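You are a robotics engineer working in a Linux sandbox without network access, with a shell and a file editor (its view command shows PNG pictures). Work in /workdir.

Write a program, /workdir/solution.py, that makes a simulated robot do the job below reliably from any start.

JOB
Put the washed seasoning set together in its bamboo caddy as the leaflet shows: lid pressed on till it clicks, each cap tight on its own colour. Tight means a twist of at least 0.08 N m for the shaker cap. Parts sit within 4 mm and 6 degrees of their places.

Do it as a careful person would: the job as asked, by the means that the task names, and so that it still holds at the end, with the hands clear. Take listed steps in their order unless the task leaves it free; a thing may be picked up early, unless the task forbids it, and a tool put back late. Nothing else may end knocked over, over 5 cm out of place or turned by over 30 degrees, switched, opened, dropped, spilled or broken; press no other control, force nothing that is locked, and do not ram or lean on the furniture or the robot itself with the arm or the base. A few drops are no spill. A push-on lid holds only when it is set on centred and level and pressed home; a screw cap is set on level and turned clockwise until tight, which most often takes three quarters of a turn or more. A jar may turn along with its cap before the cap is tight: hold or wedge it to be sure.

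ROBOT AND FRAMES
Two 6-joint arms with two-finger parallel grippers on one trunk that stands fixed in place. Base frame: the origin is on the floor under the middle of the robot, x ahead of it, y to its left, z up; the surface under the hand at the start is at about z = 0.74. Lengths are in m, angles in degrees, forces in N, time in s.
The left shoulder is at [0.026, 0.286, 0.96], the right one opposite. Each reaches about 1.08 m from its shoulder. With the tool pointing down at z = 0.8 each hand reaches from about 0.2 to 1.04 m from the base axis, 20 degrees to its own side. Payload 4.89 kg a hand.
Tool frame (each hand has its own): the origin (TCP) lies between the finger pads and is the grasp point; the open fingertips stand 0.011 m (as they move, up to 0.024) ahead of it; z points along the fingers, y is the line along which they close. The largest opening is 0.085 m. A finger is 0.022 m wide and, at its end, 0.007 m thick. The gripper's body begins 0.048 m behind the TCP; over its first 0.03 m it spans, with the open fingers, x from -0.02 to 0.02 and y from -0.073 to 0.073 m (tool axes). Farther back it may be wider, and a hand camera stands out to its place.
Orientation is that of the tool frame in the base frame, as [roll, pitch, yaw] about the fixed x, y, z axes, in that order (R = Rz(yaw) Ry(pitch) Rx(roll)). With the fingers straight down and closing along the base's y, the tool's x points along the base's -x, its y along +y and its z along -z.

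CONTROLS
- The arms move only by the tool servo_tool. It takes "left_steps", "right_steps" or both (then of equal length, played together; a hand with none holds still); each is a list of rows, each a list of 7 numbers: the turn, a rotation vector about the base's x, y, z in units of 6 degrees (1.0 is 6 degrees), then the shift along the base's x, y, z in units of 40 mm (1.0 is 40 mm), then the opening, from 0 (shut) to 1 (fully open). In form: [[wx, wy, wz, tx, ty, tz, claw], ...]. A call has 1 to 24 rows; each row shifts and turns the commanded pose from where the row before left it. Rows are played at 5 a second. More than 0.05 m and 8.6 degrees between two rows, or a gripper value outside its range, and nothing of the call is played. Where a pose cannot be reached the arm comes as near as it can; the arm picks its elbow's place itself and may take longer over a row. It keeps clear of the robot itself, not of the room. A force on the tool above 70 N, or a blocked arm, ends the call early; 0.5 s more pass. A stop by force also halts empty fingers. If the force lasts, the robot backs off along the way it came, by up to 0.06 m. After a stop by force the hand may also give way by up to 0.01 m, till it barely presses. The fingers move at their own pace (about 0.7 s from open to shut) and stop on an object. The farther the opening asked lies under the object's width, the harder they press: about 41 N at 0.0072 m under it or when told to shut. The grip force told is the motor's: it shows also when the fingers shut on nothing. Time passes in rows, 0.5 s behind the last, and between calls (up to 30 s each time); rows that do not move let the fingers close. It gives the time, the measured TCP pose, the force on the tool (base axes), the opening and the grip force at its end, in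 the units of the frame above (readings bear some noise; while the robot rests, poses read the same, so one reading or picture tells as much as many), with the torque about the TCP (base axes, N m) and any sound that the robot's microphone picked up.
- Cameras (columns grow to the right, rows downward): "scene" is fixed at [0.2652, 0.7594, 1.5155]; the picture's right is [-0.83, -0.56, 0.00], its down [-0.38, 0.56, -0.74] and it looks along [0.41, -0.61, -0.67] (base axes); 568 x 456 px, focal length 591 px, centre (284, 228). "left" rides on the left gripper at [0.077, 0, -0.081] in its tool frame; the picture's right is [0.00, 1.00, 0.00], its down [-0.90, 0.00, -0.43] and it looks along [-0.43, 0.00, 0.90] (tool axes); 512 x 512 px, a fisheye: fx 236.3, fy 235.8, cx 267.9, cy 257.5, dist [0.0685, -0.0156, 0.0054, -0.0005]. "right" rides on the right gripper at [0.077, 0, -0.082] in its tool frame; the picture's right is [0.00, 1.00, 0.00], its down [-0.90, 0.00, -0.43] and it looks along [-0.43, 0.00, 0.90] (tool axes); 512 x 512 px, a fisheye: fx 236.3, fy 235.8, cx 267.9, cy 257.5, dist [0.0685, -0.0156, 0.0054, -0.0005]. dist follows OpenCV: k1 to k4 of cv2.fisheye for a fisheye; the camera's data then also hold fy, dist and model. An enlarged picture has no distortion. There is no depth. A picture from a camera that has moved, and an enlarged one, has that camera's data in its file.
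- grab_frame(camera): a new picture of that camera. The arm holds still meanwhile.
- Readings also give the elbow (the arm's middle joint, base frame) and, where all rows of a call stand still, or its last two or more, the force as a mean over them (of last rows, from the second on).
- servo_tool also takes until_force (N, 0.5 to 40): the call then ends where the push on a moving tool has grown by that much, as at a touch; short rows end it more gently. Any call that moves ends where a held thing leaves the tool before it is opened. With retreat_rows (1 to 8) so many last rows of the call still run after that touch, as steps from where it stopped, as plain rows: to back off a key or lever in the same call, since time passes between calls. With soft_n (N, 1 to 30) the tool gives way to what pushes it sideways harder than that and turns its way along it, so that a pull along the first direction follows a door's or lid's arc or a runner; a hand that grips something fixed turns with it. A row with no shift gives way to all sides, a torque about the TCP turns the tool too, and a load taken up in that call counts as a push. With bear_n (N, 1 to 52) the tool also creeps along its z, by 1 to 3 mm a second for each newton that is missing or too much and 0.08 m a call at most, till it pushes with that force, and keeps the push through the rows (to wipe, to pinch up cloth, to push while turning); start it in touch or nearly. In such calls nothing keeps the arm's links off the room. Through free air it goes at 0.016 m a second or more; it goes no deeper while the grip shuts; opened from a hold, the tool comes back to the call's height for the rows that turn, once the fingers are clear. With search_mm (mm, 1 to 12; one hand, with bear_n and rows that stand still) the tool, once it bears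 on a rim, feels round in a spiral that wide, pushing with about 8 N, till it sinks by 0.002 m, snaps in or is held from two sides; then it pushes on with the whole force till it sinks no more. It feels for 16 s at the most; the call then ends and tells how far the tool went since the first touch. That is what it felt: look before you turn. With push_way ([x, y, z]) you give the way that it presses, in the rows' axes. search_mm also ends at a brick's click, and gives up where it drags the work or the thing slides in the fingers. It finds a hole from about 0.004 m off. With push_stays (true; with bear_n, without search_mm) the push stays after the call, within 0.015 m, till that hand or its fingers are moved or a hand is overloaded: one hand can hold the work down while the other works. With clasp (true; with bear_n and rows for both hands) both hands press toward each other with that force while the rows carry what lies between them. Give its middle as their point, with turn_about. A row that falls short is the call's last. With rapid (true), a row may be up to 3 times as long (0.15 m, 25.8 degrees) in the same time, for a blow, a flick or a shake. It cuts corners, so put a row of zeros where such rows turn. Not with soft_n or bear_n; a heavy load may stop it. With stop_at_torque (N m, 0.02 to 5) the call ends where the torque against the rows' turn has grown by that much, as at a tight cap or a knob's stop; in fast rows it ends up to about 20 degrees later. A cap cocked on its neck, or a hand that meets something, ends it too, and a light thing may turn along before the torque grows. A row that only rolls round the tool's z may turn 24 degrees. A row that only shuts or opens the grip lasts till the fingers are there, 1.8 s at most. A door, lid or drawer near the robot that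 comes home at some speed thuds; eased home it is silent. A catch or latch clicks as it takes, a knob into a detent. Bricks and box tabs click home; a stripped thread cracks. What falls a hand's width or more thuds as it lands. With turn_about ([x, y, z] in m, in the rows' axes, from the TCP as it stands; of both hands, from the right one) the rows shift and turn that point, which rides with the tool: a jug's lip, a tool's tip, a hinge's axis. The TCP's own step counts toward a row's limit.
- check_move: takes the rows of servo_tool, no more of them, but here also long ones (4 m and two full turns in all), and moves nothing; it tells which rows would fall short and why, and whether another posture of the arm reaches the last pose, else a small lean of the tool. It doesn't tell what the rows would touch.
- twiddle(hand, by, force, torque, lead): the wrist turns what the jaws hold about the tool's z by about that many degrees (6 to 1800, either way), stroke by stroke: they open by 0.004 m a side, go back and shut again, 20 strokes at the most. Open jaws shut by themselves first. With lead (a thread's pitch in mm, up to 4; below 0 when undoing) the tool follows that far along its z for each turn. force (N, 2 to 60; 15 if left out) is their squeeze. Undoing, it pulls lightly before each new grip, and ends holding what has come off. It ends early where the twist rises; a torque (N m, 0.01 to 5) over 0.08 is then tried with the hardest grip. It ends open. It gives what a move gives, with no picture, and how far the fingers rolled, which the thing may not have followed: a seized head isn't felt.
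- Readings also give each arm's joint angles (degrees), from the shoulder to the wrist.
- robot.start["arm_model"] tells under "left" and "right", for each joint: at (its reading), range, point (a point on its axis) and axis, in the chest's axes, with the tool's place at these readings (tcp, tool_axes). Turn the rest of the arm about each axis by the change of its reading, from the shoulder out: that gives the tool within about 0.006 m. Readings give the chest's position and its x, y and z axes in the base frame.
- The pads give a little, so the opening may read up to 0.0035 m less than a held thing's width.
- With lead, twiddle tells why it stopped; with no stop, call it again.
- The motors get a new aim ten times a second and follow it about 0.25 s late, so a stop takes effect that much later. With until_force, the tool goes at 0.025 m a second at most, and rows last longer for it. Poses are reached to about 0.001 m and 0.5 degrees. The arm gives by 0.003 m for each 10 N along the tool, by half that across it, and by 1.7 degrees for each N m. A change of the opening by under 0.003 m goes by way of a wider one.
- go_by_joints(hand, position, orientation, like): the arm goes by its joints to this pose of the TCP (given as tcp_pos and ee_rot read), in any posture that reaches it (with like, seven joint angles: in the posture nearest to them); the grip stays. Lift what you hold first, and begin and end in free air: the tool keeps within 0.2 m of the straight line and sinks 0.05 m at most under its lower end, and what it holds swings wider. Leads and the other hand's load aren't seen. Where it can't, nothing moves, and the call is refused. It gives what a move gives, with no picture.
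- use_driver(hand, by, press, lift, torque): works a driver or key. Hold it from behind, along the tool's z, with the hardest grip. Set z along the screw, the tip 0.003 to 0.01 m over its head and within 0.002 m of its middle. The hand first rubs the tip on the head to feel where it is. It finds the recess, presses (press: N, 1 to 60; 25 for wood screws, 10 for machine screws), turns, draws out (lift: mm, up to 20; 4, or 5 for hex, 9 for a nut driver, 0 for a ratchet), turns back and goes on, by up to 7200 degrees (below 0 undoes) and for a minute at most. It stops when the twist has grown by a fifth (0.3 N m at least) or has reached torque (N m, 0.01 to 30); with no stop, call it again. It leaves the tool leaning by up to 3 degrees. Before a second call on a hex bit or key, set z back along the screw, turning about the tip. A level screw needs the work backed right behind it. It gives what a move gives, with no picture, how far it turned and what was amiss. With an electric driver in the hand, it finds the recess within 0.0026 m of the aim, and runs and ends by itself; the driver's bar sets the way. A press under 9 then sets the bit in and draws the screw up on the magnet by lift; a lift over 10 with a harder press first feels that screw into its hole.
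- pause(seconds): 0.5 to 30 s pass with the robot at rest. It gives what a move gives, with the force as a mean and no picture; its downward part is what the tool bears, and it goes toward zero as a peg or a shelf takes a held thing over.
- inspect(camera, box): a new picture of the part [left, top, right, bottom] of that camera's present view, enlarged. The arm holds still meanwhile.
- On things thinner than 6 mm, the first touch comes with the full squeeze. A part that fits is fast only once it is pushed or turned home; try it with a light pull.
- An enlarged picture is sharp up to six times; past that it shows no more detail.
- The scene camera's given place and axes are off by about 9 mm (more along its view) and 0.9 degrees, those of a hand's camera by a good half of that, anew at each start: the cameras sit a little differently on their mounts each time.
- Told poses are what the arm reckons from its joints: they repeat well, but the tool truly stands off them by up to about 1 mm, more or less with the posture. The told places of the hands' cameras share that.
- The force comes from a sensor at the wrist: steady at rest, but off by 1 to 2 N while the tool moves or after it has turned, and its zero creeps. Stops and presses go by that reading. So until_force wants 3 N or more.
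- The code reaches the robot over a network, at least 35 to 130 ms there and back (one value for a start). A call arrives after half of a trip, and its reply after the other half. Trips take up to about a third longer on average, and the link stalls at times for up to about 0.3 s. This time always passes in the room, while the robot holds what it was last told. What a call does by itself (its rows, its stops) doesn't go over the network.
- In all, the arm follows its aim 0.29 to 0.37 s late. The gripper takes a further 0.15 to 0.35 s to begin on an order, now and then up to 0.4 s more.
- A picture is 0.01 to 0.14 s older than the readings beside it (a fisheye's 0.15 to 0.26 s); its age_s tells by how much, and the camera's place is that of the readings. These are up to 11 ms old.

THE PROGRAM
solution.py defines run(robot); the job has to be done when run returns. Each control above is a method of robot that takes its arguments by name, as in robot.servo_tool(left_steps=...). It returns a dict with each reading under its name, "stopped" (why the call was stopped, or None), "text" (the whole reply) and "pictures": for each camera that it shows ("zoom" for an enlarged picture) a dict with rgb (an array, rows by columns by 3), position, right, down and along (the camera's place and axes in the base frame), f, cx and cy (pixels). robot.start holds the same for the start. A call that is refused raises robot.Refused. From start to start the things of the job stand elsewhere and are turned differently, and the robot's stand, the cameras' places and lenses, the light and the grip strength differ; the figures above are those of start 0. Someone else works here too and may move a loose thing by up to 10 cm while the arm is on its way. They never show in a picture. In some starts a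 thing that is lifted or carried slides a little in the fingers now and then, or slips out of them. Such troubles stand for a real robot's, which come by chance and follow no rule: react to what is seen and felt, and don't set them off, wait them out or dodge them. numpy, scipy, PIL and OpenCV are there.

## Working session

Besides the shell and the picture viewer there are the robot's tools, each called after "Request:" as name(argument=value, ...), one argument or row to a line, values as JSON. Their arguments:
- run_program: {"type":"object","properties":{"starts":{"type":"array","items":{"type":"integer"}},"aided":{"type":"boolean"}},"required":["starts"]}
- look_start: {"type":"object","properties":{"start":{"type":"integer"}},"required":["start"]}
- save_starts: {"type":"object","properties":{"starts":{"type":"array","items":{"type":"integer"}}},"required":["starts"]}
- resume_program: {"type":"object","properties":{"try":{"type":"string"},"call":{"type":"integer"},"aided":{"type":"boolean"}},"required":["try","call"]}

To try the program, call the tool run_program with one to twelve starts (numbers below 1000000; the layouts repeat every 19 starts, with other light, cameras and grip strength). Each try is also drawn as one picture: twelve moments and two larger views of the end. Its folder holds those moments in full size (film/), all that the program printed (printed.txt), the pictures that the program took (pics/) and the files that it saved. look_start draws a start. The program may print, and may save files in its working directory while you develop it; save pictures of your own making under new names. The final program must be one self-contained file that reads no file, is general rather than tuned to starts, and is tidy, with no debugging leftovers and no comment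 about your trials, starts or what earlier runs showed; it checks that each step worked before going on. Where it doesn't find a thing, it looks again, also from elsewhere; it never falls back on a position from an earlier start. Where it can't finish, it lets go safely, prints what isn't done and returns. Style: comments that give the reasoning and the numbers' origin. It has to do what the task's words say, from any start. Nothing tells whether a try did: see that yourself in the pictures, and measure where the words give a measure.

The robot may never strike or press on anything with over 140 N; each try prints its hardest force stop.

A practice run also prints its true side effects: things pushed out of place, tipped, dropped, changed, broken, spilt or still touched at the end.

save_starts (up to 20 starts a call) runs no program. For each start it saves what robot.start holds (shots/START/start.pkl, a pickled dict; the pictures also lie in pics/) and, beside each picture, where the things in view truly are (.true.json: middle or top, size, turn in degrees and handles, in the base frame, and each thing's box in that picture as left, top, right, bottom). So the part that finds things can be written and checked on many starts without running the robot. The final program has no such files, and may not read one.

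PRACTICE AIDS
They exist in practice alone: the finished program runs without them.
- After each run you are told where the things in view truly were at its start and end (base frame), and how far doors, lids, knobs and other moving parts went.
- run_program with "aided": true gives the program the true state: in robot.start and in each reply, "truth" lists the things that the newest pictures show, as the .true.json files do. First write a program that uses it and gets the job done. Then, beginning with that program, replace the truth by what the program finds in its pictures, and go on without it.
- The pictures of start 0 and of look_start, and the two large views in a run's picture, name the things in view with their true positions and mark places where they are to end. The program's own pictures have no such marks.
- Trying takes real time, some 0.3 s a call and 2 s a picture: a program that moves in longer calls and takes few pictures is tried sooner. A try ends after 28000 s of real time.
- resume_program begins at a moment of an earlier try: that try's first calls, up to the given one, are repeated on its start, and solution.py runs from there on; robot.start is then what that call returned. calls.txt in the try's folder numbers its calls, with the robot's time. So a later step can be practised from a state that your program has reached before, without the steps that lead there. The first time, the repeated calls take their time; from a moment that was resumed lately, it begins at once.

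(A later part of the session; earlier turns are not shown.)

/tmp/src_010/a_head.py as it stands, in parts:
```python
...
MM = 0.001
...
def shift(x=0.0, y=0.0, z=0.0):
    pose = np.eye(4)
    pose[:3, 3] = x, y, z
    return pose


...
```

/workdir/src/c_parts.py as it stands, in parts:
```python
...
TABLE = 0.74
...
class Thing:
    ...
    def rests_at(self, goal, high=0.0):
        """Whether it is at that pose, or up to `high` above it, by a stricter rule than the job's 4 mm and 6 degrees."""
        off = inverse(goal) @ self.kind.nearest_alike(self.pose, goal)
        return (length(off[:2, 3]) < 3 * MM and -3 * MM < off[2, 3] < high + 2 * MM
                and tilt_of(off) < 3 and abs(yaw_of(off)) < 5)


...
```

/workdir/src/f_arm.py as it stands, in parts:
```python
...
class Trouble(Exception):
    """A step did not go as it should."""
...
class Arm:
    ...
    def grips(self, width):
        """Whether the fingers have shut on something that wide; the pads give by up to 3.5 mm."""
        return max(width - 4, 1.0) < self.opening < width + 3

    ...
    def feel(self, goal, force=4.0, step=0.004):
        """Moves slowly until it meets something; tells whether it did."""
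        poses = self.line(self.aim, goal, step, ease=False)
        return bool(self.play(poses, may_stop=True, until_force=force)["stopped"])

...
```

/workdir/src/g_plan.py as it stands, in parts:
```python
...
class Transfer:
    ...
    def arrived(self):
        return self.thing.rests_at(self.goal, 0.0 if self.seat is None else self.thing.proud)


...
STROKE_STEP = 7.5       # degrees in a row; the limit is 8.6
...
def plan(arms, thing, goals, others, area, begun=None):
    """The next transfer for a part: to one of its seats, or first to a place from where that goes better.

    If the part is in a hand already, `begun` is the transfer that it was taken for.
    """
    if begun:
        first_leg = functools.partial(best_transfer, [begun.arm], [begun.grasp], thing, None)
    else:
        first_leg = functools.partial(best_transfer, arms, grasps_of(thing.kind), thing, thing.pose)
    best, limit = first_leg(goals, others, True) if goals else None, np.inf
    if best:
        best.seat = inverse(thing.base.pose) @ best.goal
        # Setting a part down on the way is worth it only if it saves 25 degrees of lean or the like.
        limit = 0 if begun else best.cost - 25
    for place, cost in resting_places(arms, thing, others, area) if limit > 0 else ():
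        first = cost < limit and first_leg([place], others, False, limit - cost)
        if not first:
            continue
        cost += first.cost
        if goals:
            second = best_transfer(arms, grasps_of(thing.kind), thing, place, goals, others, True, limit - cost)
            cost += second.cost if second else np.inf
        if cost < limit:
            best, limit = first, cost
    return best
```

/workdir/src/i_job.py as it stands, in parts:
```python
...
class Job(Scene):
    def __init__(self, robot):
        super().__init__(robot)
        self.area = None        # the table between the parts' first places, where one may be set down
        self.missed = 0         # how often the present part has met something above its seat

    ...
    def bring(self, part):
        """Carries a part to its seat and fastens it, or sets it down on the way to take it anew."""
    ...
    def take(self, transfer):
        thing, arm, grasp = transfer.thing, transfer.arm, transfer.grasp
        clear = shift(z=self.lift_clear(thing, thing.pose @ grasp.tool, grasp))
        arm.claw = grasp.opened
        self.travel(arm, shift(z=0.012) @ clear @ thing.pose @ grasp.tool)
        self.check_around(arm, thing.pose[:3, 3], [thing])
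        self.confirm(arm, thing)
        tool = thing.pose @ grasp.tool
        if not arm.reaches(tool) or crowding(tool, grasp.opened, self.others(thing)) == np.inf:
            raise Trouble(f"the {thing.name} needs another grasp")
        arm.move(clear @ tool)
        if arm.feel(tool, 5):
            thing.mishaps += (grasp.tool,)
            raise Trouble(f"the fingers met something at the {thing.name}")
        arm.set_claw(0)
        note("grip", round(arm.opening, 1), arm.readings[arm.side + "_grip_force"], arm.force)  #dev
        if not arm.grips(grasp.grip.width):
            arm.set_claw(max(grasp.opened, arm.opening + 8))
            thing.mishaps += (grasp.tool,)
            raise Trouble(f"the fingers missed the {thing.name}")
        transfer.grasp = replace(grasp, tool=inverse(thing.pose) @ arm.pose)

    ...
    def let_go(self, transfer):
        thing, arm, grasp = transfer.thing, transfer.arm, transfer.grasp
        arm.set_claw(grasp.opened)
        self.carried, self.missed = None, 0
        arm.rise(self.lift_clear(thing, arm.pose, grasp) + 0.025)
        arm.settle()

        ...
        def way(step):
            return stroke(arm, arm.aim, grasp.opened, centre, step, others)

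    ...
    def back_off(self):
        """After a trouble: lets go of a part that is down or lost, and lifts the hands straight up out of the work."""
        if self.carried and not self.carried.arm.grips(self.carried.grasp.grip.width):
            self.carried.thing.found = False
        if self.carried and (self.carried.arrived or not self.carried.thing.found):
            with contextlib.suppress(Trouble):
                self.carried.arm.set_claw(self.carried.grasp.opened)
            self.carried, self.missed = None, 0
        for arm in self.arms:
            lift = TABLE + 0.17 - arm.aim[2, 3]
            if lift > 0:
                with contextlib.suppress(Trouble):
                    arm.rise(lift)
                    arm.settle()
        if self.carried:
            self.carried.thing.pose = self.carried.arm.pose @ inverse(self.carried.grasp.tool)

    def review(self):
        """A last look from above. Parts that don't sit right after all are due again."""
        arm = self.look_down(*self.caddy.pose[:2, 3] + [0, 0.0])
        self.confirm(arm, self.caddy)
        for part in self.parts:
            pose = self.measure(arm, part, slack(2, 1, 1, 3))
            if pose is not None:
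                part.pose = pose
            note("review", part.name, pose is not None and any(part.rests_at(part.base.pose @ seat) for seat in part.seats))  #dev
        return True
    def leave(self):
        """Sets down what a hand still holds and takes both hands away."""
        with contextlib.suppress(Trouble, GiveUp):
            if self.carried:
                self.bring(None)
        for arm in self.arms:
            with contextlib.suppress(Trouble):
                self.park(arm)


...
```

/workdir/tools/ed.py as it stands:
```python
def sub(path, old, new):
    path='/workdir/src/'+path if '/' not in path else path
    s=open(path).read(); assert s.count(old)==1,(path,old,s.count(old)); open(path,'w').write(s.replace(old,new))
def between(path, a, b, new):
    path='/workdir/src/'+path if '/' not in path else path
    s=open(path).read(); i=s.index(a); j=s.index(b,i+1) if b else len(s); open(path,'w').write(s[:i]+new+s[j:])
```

```bash
cd /workdir && python3 - <<'EOF'
exec(open('/workdir/tools/ed.py').read())
sub('g_plan.py',"limit = 0 if begun else","limit = 0 if begun or best.arrived else")
sub('g_plan.py',"0.0 if self.seat is None else self.thing.proud","3 * MM if self.seat is None else self.thing.proud")
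sub('c_parts.py',"high + 2 * MM","high + 3 * MM")
sub('i_job.py',"""                if not arm.grips(grasp.grip.width):
                    raise Trouble(f"the {thing.name} has come off its neck")""","""                if not arm.grips(grasp.grip.width) or len(way(-STROKE_STEP)) < 3:
                    raise Trouble(f"the {thing.name} can't be turned on with this grip")""")
sub('i_job.py',"""        with contextlib.suppress(Trouble, GiveUp):
            if self.carried:
                self.bring(None)
""","""        try:
            if self.carried:
                self.bring(None)
        except (Trouble, GiveUp):
            self.back_off()
        with contextlib.suppress(Trouble):
            if self.carried:
                # No free place is to be had: it goes gently onto whatever lies below.
                arm = self.carried.arm
                arm.feel(shift(z=TABLE - arm.aim[2, 3]) @ arm.aim)
                self.let_go(self.carried)
""")
sub('i_job.py',"self.missed = 0         # how often the present part has met something above its seat","self.missed = 0         # how often the part in the hand has failed to go down")
EOF
./build.sh dev && python3 tools/names.py; export OMP_NUM_THREADS=1 OPENBLAS_NUM_THREADS=1; python3 exp/plantest.py 1 8 15 > /tmp/o1 & python3 exp/plantest.py 17 18 5; wait; cat /tmp/o1
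```

```text
undefined set() unused set()
unused defs ['__getattr__']
17 tu:L0 we:L0 cu:R0 cu:R0 cu:L0 cu:R0 di:L-5*>L0(13) fr:L0 li:L0 sh:R0 sh:R0 sh:R0 ca:R0 ca:L0 ca:R0 15s
18 tu:L0 we:L0 cu:R-5 cu:R-20(16) cu:R20>L0 cu:R0>L0 di:L0(13) fr:L0 li:L0 sh:L0 sh:R0 sh:R10 ca:R0 ca:R0 ca:L-10(25) 13s
5 tu:L0 we:L0 cu:L0 cu:R0 cu:L0 cu:R15(10) di:L0(11) fr:L0 li:L0 sh:R10 sh:R0 sh:L-5 ca:R0 ca:R0 ca:L0 9s
1 tu:L0 we:L0 cu:R-10* cu:R35>L0 cu:L-5 cu:R0>L0 di:L0(11) fr:L0 li:L0 sh:R0 sh:R0 sh:R-10 ca:L0 ca:R0 ca:L-10(25) 13s
8 tu:L0 we:L0 cu:R15>L-5 cu:L10* cu:R10 cu:R0>L0 di:L0(13) fr:L0 li:L0 sh:R0 sh:R-5 sh:R20 ca:R0 ca:R-5(15) ca:R-25(24) 11s
15 tu:L0 we:L0 cu:R0>L0* cu:L0 cu:L0 cu:R-15 di:R-40>L0(12) fr:L0 li:L0 sh:R0 sh:R10 sh:R-20* ca:R0 ca:L-10(19) ca:L-30(25) 14s
```

Request:
run_program(
  starts=[38,39,53,56],
)

```text
start 38: the program ran to its end; ended at 363 s after 224 calls; force stops 0; side effects: none; picture: runs/012_start38/film.png
truly, at the start (base frame, m): clear tub middle [0.802, 0.28, 0.776], turned 180.0 degrees; dipper well middle [0.622, -0.039, 0.763], turned 126.0 degrees; corner cup middle [0.564, -0.121, 0.765], turned 146.0 degrees; corner cup middle [0.642, -0.469, 0.765], turned -57.0 degrees; corner cup middle [0.73, -0.144, 0.765], turned 11.0 degrees; corner cup middle [0.951, -0.285, 0.765], turned -19.0 degrees; little dipper middle [0.611, 0.061, 0.77], turned 145.0 degrees; seal frame middle [0.627, 0.257, 0.745], turned -92.0 degrees; chilli shaker middle [0.632, -0.359, 0.78], turned 163.0 degrees; cumin shaker middle [0.761, -0.319, 0.78], turned 66.0 degrees; peppercorn shaker middle [0.684, -0.23, 0.78], turned -66.0 degrees; tub lid middle [0.719, 0.482, 0.756], turned -5.0 degrees; shaker cap middle [0.586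, -0.21, 0.748], turned 61.0 degrees; shaker cap middle [0.603, 0.119, 0.748], turned 46.0 degrees; shaker cap middle [0.825, -0.202, 0.748], turned 31.0 degrees; bamboo caddy middle [0.79, 0.047, 0.752], turned -90.0 degrees
truly, at the end (base frame, m): clear tub middle [0.79, 0.112, 0.794], turned -179.0 degrees; dipper well middle [0.622, -0.039, 0.763], turned 126.0 degrees; corner cup middle [0.564, -0.121, 0.765], turned 146.0 degrees; corner cup middle [0.642, -0.469, 0.765], turned -57.0 degrees; corner cup middle [0.73, -0.144, 0.765], turned 11.0 degrees; corner cup middle [0.951, -0.285, 0.765], turned -19.0 degrees; little dipper middle [0.611, 0.061, 0.77], turned 145.0 degrees; seal frame middle [0.627, 0.257, 0.745], turned -92.0 degrees; chilli shaker middle [0.632, -0.359, 0.78], turned 163.0 degrees; cumin shaker middle [0.761, -0.319, 0.78], turned 66.0 degrees; peppercorn shaker middle [0.684, -0.23, 0.78], turned -66.0 degrees; tub lid middle [0.719, 0.482, 0.756], turned -5.0 degrees; shaker cap middle [0.586, -0.21, 0.748], turned 61.0 degrees; shaker cap middle [0.603, 0.119, 0.748], turned 46.0 degrees; shaker cap middle [0.825, -0.202, 0.748], turned 31.0 degrees
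Trouble: the tub can't be made out in the hand.
Trouble: the tub can't be made out in the hand.
Trouble: the tub can't be made out in the hand.
Trouble: the tub can't be made out in the hand.
Trouble: the tub can't be made out in the hand.
Trouble: the tub can't be made out in the hand.
Trouble: the tub can't be made out in the hand.
Trouble: the tub can't be made out in the hand.
Trouble: the tub has slipped out.
Stopped, since the tub is nowhere to be seen. Not in place: tub, dipper well, corner cup, corner cup, corner cup, corner cup, dipper, seal frame, lid, green shaker, yellow shaker, red shaker, green cap, yellow cap, red cap.

start 39: the program ran to its end; ended at 953 s after 531 calls; force stops 0; side effects: none; picture: runs/012_start39/film.png
truly, at the start (base frame, m): clear tub middle [0.921, 0.353, 0.776], turned -94.0 degrees; dipper well middle [0.584, 0.167, 0.763], turned -106.0 degrees; corner cup middle [0.925, -0.094, 0.765], turned -70.0 degrees; corner cup middle [1.048, -0.206, 0.765], turned 155.0 degrees; corner cup middle [0.659, -0.27, 0.765], turned 137.0 degrees; corner cup middle [0.801, -0.179, 0.765], turned -109.0 degrees; little dipper middle [0.731, -0.069, 0.77], turned -88.0 degrees; seal frame middle [0.723, 0.334, 0.745], turned 83.0 degrees; chilli shaker middle [0.719, -0.411, 0.78], turned -102.0 degrees; cumin shaker middle [0.866, -0.304, 0.78], turned 119.0 degrees; peppercorn shaker middle [0.871, -0.397, 0.78], turned 109.0 degrees; tub lid middle [0.721, 0.521, 0.756], turned -77.0 degrees; shaker cap middle [0.636, -0.064, 0.748], turned 18.0 degrees; shaker cap middle [0.881, -0.221, 0.748], turned 5.0 degrees; shaker cap middle [0.67, 0.134, 0.748], turned -172.0 degrees; bamboo caddy middle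 [0.84, 0.097, 0.752], turned -90.0 degrees
truly, at the end (base frame, m): clear tub middle [0.841, 0.136, 0.784], turned -90.0 degrees; dipper well middle [0.841, 0.135, 0.775], turned -90.0 degrees; corner cup middle [0.807, 0.102, 0.777], turned -180.0 degrees; corner cup middle [0.808, 0.169, 0.777], turned 90.0 degrees; corner cup middle [0.874, 0.103, 0.777], turned -90.0 degrees; corner cup middle [0.875, 0.168, 0.777], turned 0.0 degrees; seal frame middle [0.841, 0.136, 0.819], turned 90.0 degrees; chilli shaker middle [0.903, 0.012, 0.788], turned -89.0 degrees; cumin shaker middle [0.84, 0.012, 0.788], turned -178.0 degrees; peppercorn shaker middle [0.776, 0.013, 0.788], turned -178.0 degrees; tub lid middle [0.841, 0.136, 0.834], turned -90.0 degrees; shaker cap middle [0.903, 0.012, 0.825], turned -139.0 degrees; shaker cap middle [0.84, 0.012, 0.825], turned -159.0 degrees; shaker cap middle [0.776, 0.013, 0.825], turned -6.0 degrees
Trouble: stopped in row 1 (right hand): the held thing left the tool; the commanded pose is now the measured one.

start 53: the program ran to its end; ended at 587 s after 356 calls; force stops 0; side effects: none; picture: runs/012_start53/film.png
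truly, at the start (base frame, m): clear tub middle [0.915, 0.333, 0.776], turned -14.0 degrees; dipper well middle [0.725, 0.164, 0.763], turned -163.0 degrees; corner cup middle [0.804, -0.202, 0.765], turned -176.0 degrees; corner cup middle [0.734, 0.025, 0.765], turned -23.0 degrees; corner cup middle [0.733, -0.105, 0.765], turned 73.0 degrees; corner cup middle [0.765, -0.418, 0.765], turned 156.0 degrees; little dipper middle [1.043, -0.051, 0.77], turned -61.0 degrees; seal frame middle [0.72, 0.314, 0.745], turned -97.0 degrees; chilli shaker middle [1.003, -0.308, 0.78], turned -12.0 degrees; cumin shaker middle [0.919, -0.223, 0.78], turned 21.0 degrees; peppercorn shaker middle [0.675, -0.294, 0.78], turned 132.0 degrees; tub lid middle [0.796, 0.556, 0.756], turned 26.0 degrees; shaker cap middle [0.898, -0.069, 0.748], turned 118.0 degrees; shaker cap middle [0.717, -0.215, 0.748], turned -14.0 degrees; shaker cap middle [0.788, -0.301, 0.748], turned 43.0 degrees
truly, at the end (base frame, m): clear tub middle [0.89, 0.133, 0.784], turned 0.0 degrees; dipper well middle [0.89, 0.133, 0.775], turned 180.0 degrees; corner cup middle [0.857, 0.1, 0.777], turned -180.0 degrees; corner cup middle [0.857, 0.166, 0.777], turned 90.0 degrees; corner cup middle [0.923, 0.1, 0.777], turned -90.0 degrees; corner cup middle [0.924, 0.166, 0.777], turned 0.0 degrees; little dipper middle [0.736, 0.076, 0.77], turned 30.0 degrees; seal frame middle [0.72, 0.314, 0.745], turned -97.0 degrees; cumin shaker middle [0.919, -0.223, 0.78], turned 21.0 degrees; peppercorn shaker middle [0.675, -0.294, 0.78], turned 132.0 degrees; tub lid middle [0.796, 0.556, 0.756], turned 26.0 degrees; shaker cap middle [0.898, -0.069, 0.748], turned 118.0 degrees; shaker cap middle [0.717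, -0.215, 0.748], turned -14.0 degrees; shaker cap middle [0.788, -0.301, 0.748], turned 43.0 degrees
Trouble: the dipper well is not where it was.
Trouble: the dipper can't be made out in the hand.
Trouble: the dipper can't be made out in the hand.
Trouble: the dipper can't be made out in the hand.
Trouble: the dipper can't be made out in the hand.
Trouble: the dipper can't be made out in the hand.
Trouble: the dipper can't be made out in the hand.
Trouble: the dipper can't be made out in the hand.
Trouble: the dipper can't be made out in the hand.
Trouble: the dipper can't be made out in the hand.
Trouble: the dipper can't be made out in the hand.
Trouble: the dipper can't be made out in the hand.
Stopped, since ten tries at one step have failed. Not in place: dipper, seal frame, lid, green shaker, yellow shaker, red shaker, green cap, yellow cap, red cap.

start 56: the program ran to its end; ended at 999 s after 548 calls; force stops 0; side effects: none; picture: runs/012_start56/film.png
truly, at the start (base frame, m): clear tub middle [0.921, 0.341, 0.776], turned 178.0 degrees; dipper well middle [0.655, 0.464, 0.763], turned -100.0 degrees; corner cup middle [0.922, -0.129, 0.765], turned 108.0 degrees; corner cup middle [0.762, -0.304, 0.765], turned 12.0 degrees; corner cup middle [1.034, -0.307, 0.765], turned -161.0 degrees; corner cup middle [0.875, -0.264, 0.765], turned -25.0 degrees; little dipper middle [0.594, 0.101, 0.77], turned 28.0 degrees; seal frame middle [0.717, 0.337, 0.745], turned -87.0 degrees; chilli shaker middle [0.714, -0.078, 0.78], turned 140.0 degrees; cumin shaker middle [0.729, -0.189, 0.78], turned -178.0 degrees; peppercorn shaker middle [0.627, -0.208, 0.78], turned -129.0 degrees; tub lid middle [0.787, 0.585, 0.756], turned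 -163.0 degrees; shaker cap middle [0.662, 0.017, 0.748], turned -24.0 degrees; shaker cap middle [0.795, -0.165, 0.748], turned 169.0 degrees; shaker cap middle [0.66, 0.117, 0.748], turned -94.0 degrees; bamboo caddy middle [0.84, 0.097, 0.752], turned -90.0 degrees
truly, at the end (base frame, m): clear tub middle [0.838, 0.135, 0.784], turned 180.0 degrees; dipper well middle [0.838, 0.135, 0.775], turned -89.0 degrees; corner cup middle [0.804, 0.102, 0.777], turned 180.0 degrees; corner cup middle [0.871, 0.169, 0.777], turned 0.0 degrees; corner cup middle [0.871, 0.101, 0.777], turned -90.0 degrees; corner cup middle [0.804, 0.168, 0.777], turned 89.0 degrees; seal frame middle [0.837, 0.135, 0.819], turned -90.0 degrees; chilli shaker middle [0.903, 0.012, 0.788], turned -178.0 degrees; cumin shaker middle [0.839, 0.013, 0.788], turned -179.0 degrees; peppercorn shaker middle [0.775, 0.013, 0.788], turned -89.0 degrees; tub lid middle [0.838, 0.135, 0.834], turned 180.0 degrees; shaker cap middle [0.903, 0.012, 0.825], turned 160.0 degrees; shaker cap middle [0.839, 0.013, 0.825], turned 11.0 degrees; shaker cap middle [0.775, 0.013, 0.825], turned 72.0 degrees
Trouble: stopped in row 8 (right hand): the held thing left the tool; the commanded pose is now the measured one.
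Trouble: stopped in row 1 (left hand): the held thing left the tool; the commanded pose is now the measured one.
Trouble: stopped in row 7 (left hand): the held thing left the tool; the commanded pose is now the measured one.
```

```bash
cd /workdir && ls && ls runs | tail -20 && wc -l src/*.py && cat src/i_job.py
```

```text
build.sh
exp
pics
runs
shots
solution.py
src
start0
tools
v
009_start19
009_start20
009_start27
009_start28
009_start29
009_start34
009_start35
009_start36
010_start38
010_start39
010_start53
010_start55
011_start38
011_start39
011_start53
011_start55
012_start38
012_start39
012_start53
012_start56
   93 src/a_head.py
   92 src/b_shape.py
  278 src/c_parts.py
  116 src/d_view.py
  171 src/e_find.py
  178 src/f_arm.py
  188 src/g_plan.py
  199 src/h_scene.py
  294 src/i_job.py
   57 src/z_dev.py
 1666 total
# ---------------------------------------------------------------- the job

TIGHT = 0.15        # N m: the 0.08 asked for, with room for the sensor's noise of 0.03
PITCH = 2.7 * MM
PUSH_DOWN = {"push_way": [0, 0, -1], "may_stop": True}


class Job(Scene):
    def __init__(self, robot):
        super().__init__(robot)
        self.area = None        # the table between the parts' first places, where one may be set down
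        self.missed = 0         # how often the part in the hand has failed to go down

    def assemble(self):
        """Does the next step that is due, again and again. After a trouble it backs off and looks anew."""
        troubles = collections.Counter()
        while True:
            part = next((part for part in self.parts if not part.seated), None)
            try:
                self.find_missing()
                if self.area is None:
                    self.area = cv2.convexHull(np.float32([each.pose[:2, 3] for each in self.parts]))[:, 0]
                if part:
                    self.bring(part)
                elif self.review():
                    return
            except Trouble as trouble:
                print(f"Trouble: {trouble}.")
                note("TROUBLE", trouble)  #dev
                self.back_off()
            troubles[part] += 1
            if troubles[part] > 10:
                raise GiveUp("ten tries at one step have failed")

    def bring(self, part):
        """Carries a part to its seat and fastens it, or sets it down on the way to take it anew."""
        thing = self.carried.thing if self.carried else part
        others = self.others(thing)
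        goals = free_seats(self.arms, thing, others) if thing is part and self.missed < 2 else []
        transfer = plan(self.arms, thing, goals, others, self.area, self.carried)
        if transfer is None:
            raise GiveUp(f"no hand can bring the {thing.name} to its place")
        note("PLAN", thing.name, transfer.arm.side, transfer.grasp.lean, transfer.grasp.grip.width, transfer.seat is not None, round(transfer.cost))  #dev
        if not transfer.arm.calibrated:
            self.calibrate(transfer.arm)
        # A lid or cap that is on already is only fastened: lifting it might lift what it sits on.
        arrived = transfer.arrived
        if not self.carried:
            self.take(transfer)
        self.carried = transfer
        if not arrived:
            self.line_up(transfer)
            self.lower(transfer)
        if transfer.seat is not None and thing.kind is LID:
            self.press_home(transfer.arm)
        if transfer.seat is not None and thing.kind is CAP:
            self.screw_on(transfer)
        self.let_go(transfer)
        self.check_rest(transfer)

    def take(self, transfer):
        thing, arm, grasp = transfer.thing, transfer.arm, transfer.grasp
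        clear = shift(z=self.lift_clear(thing, thing.pose @ grasp.tool, grasp))
        arm.claw = grasp.opened
        self.travel(arm, shift(z=0.012) @ clear @ thing.pose @ grasp.tool)
        self.check_around(arm, thing.pose[:3, 3], [thing])
        self.confirm(arm, thing)
        tool = thing.pose @ grasp.tool
        if not arm.reaches(tool) or crowding(tool, grasp.opened, self.others(thing)) == np.inf:
            raise Trouble(f"the {thing.name} needs another grasp")
        arm.move(clear @ tool)
        if arm.feel(tool, 5):
            thing.mishaps += (grasp.tool,)
            raise Trouble(f"the fingers met something at the {thing.name}")
        arm.set_claw(0)
        note("grip", round(arm.opening, 1), arm.readings[arm.side + "_grip_force"], arm.force)  #dev
        if not arm.grips(grasp.grip.width):
            arm.set_claw(max(grasp.opened, arm.opening + 8))
            thing.mishaps += (grasp.tool,)
            raise Trouble(f"the fingers missed the {thing.name}")
        transfer.grasp = replace(grasp, tool=inverse(thing.pose) @ arm.pose)

    @staticmethod
    def lift_clear(thing, tool, grasp):
        """How far the open hand has to rise from this pose till it is 5 mm above the thing."""
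        return thing.hull[:, 2].max() - carry(tool, hand_points(grasp.opened))[:, 2].min() + 5 * MM

    def measure_load(self, transfer):
        """Sees how the part lies in the fingers. It mostly slides straight down, but may also drift and pivot."""
        thing, arm, grasp = transfer.thing, transfer.arm, transfer.grasp
        if not arm.grips(grasp.grip.width):
            raise Trouble(f"the {thing.name} has slipped out")
        points = thing.kind.shape.points
        points = carry(arm.pose @ inverse(grasp.tool), points[length(points) < 0.095])
        best = None, 0.0
        for slide, drift, pivot in ((3, 0.5 + abs(grasp.lean) / 30, 0.7), (8, 3, 6), (10, 10, 20)):
            view = arm.look(np.concatenate([points + slide * MM * way for way in (*np.eye(3), *-np.eye(3))]))
            before, closing = view.tool @ inverse(grasp.tool), view.tool[:3, 1]
            axes = np.c_[np.cross(closing, UP), closing, UP]
            pads = carry(view.tool, [0, 0, (fingertip(grasp.grip.width) - 8) * MM])
            spins = axes * np.radians([0.7, pivot, 0.7])
            give = np.block([[axes * [drift, 0.6, slide] * MM, np.cross(spins.T, before[:3, 3] - pads).T],
                             [np.zeros((3, 3)), spins]])
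            pose, share = fit(view, thing.kind.shape, before, give, (2 + 1.5 * slide) * MM)
            thing.pose = before  #dev
            show("held", thing, view, pose, share)  #dev
            if share > best[1] + 0.1:
                best = inverse(thing.kind.nearest_alike(pose, before)) @ view.tool, share
            if best[1] > 0.75:
                break
        if best[1] < FOUND:
            raise Trouble(f"the {thing.name} can't be made out in the hand")
        transfer.grasp = replace(grasp, tool=best[0])
        thing.pose = arm.pose @ inverse(best[0])

    def line_up(self, transfer):
        """Carries a part over its goal. One camera sees both from there, so most of its errors cancel."""
        thing, arm, seat = transfer.thing, transfer.arm, transfer.seat
        entry = 0.0 if seat is None else thing.depth
        arm.rise(0.02, 0.008)
        self.travel(arm, shift(z=entry + 0.022) @ transfer.goal @ transfer.grasp.tool)
        self.measure_load(transfer)
        if seat is None:
            self.check_around(arm, transfer.goal[:3, 3], [thing])
        else:
            self.confirm(arm, thing.base, transfer.goal[:3, 3])
            transfer.goal = thing.base.pose @ seat
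        tool = transfer.goal @ transfer.grasp.tool
        change = change_between(arm.aim, tool)
        if length(change[:2]) > 0.012 or length(change[3:]) > np.radians(6) or not arm.reaches(tool):
            raise Trouble(f"the {thing.name} has to be lined up anew")
        arm.move(shift(z=entry + 0.01) @ tool)

    def lower(self, transfer):
        """Lowers a part till it touches. If it is caught on a rim, it hops round that spot in a spiral 2 mm wide."""
        thing, arm = transfer.thing, transfer.arm
        for hop in range(12):
            goal = shift(*carry(turn("z", 137.5 * hop), [0.65 * MM * np.sqrt(hop), 0, 0])) @ transfer.goal
            if hop:
                arm.move(shift(z=thing.pose[2, 3] - goal[2, 3] + 5 * MM) @ goal @ transfer.grasp.tool)
            touched = arm.feel(shift(z=-8 * MM) @ goal @ transfer.grasp.tool)
            thing.pose = arm.pose @ inverse(transfer.grasp.tool)
            note("down", hop, touched, _d(goal, thing.pose), arm.force)  #dev
            if not replace(transfer, goal=goal).arrived:
                # It may be down all the same, if it has slid in the fingers meanwhile.
                self.measure_load(transfer)
            if touched and replace(transfer, goal=goal).arrived:
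                thing.pose = transfer.goal
                return
            if not touched or thing.pose[2, 3] > goal[2, 3] + thing.depth + 3 * MM:
                break
        self.missed += 1
        thing.mishaps += (transfer.grasp.tool,)
        raise Trouble(f"the {thing.name} does not go down to its place")

    def let_go(self, transfer):
        thing, arm, grasp = transfer.thing, transfer.arm, transfer.grasp
        arm.set_claw(grasp.opened)
        self.carried, self.missed = None, 0
        arm.rise(self.lift_clear(thing, arm.pose, grasp) + 0.025)
        arm.settle()

    def check_rest(self, transfer):
        """Sees where a part has come to rest, and whether that is its seat."""
        thing, arm, seat = transfer.thing, transfer.arm, transfer.seat
        pose = self.measure(arm, thing, slack(2, 2, 1.5, 3))
        if pose is None:
            self.lose(thing)
        thing.pose, level = pose, upright(*pose[:2, 3], transfer.goal[2, 3], yaw_of(pose))
        if thing.rests_at(level):
            thing.pose = level
        if seat is None:
            return
        if not thing.rests_at(transfer.goal):
            self.confirm(arm, thing.base, pose[:3, 3])      # it may have given way
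        if not thing.rests_at(thing.base.pose @ seat):
            raise Trouble(f"the {thing.name} doesn't sit right")
        thing.pose, thing.seated = thing.kind.nearest_alike(thing.pose, thing.base.pose), True

    def press_home(self, arm):
        """Presses the lid down by its knob until it is heard to snap, which takes under 20 N."""
        for force in (26, 38, 50):
            heard = arm.play([arm.aim] * 8, bear_n=force, **PUSH_DOWN)["text"]
            note("press", force, arm.pose[:3, 3], arm.force)  #dev
            snapped = "snap" in heard or "click" in heard
            if snapped:
                break
        # The push outlasts the call, so it is eased off before the fingers open.
        arm.play([arm.aim] * 6, bear_n=1, **PUSH_DOWN)
        arm.aim = arm.pose
        if not snapped:
            self.missed += 1
            raise Trouble("the lid did not click")

    def screw_on(self, transfer):
        """Turns a cap down its thread till it is tight. Its square pocket keeps the shaker from turning along."""
        thing, arm, grasp = transfer.thing, transfer.arm, transfer.grasp
        centre, others = (arm.aim @ inverse(grasp.tool))[:3, 3], self.others(thing)
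        # The hand runs 0.5 mm ahead of the thread, which presses the cap on with 2 N.
        height, turned = arm.aim[2, 3] - 0.5 * MM, 0.0

        def way(step):
            return stroke(arm, arm.aim, grasp.opened, centre, step, others)

        def tighten(step, rows, torque):
            """Turns on clockwise; tells whether the twist has stopped it."""
            nonlocal turned
            before, angles = arm.aim, step * np.arange(1, rows + 1)
            sunk = np.minimum(PITCH * (turned + angles) / 360, thing.proud)
            poses = [shift(z=height - down - before[2, 3]) @ swung(before, centre, -angle) for angle, down in zip(angles, sunk)]
            stopped = arm.play(poses, may_stop=True, stop_at_torque=float(torque))["stopped"]
            turned -= np.degrees(change_between(before, arm.aim)[5])
            note("screw", round(turned), ((arm.pose[:3, 3] - [*centre[:2], height]) / MM).round(1), arm.force, arm.twist, round(arm.opening, 1))  #dev
            if stopped and "torque" not in stopped:
                raise Trouble(stopped)
            return bool(stopped)

        at_rest, firm = arm.twist, 0
        while turned < 2 * THREAD:
            if firm or len(way(-STROKE_STEP)) < 3:
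                arm.set_claw(grasp.opened)
                arm.play([arm.aim, *way(STROKE_STEP)])
                at_rest = arm.twist
                arm.set_claw(0)
                note("regrip", arm.force, at_rest, arm.twist)  #dev
                if not arm.grips(grasp.grip.width) or len(way(-STROKE_STEP)) < 3:
                    raise Trouble(f"the {thing.name} can't be turned on with this grip")
            # Two rows of each stroke are kept back. A stop lets the twist go, so it counts only
            # if a slow turn through these 15 degrees meets the twist again.
            rows = min(len(way(-STROKE_STEP)) - 2, 22)
            held = tighten(STROKE_STEP, rows, np.clip(TIGHT - (arm.twist - at_rest), 0.07, TIGHT)) and tighten(1.5, 10, TIGHT)
            firm = firm + 1 if held else 0
            # Short of the thread's end, it has to hold with three grips in a row.
            if firm >= (1 if turned > 0.85 * THREAD else 3):
                # The shaker has turned by 4 degrees into its pocket's walls; this sets it straight again.
                arm.play([swung(arm.aim, centre, angle) for angle in (2, 4)])
                return
        raise Trouble(f"the {thing.name} does not get tight")

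    def back_off(self):
        """After a trouble: lets go of a part that is down or lost, and lifts the hands straight up out of the work."""
        if self.carried and not self.carried.arm.grips(self.carried.grasp.grip.width):
            self.carried.thing.found = False
        if self.carried and (self.carried.arrived or not self.carried.thing.found):
            with contextlib.suppress(Trouble):
                self.carried.arm.set_claw(self.carried.grasp.opened)
            self.carried, self.missed = None, 0
        for arm in self.arms:
            lift = TABLE + 0.17 - arm.aim[2, 3]
            if lift > 0:
                with contextlib.suppress(Trouble):
                    arm.rise(lift)
                    arm.settle()
        if self.carried:
            self.carried.thing.pose = self.carried.arm.pose @ inverse(self.carried.grasp.tool)

    def review(self):
        """A last look from above. Parts that don't sit right after all are due again."""
        arm = self.look_down(*self.caddy.pose[:2, 3] + [0, 0.0])
        self.confirm(arm, self.caddy)
        for part in self.parts:
            pose = self.measure(arm, part, slack(2, 1, 1, 3))
            if pose is not None:
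                part.pose = pose
            note("review", part.name, pose is not None and any(part.rests_at(part.base.pose @ seat) for seat in part.seats))  #dev
        return True

    def leave(self):
        """Sets down what a hand still holds and takes both hands away."""
        try:
            if self.carried:
                self.bring(None)
        except (Trouble, GiveUp):
            self.back_off()
        with contextlib.suppress(Trouble):
            if self.carried:
                # No free place is to be had: it goes gently onto whatever lies below.
                arm = self.carried.arm
                arm.feel(shift(z=TABLE - arm.aim[2, 3]) @ arm.aim)
                self.let_go(self.carried)
        for arm in self.arms:
            with contextlib.suppress(Trouble):
                self.park(arm)


def run(robot):
    job = Job(robot)
    _STATE["job"] = job  #dev
    try:
        job.assemble()
    except GiveUp as reason:
        undone = ", ".join(part.name for part in job.parts if not part.seated)
        print(f"Stopped, since {reason}. Not in place: {undone or 'nothing'}.")
    job.leave()
```

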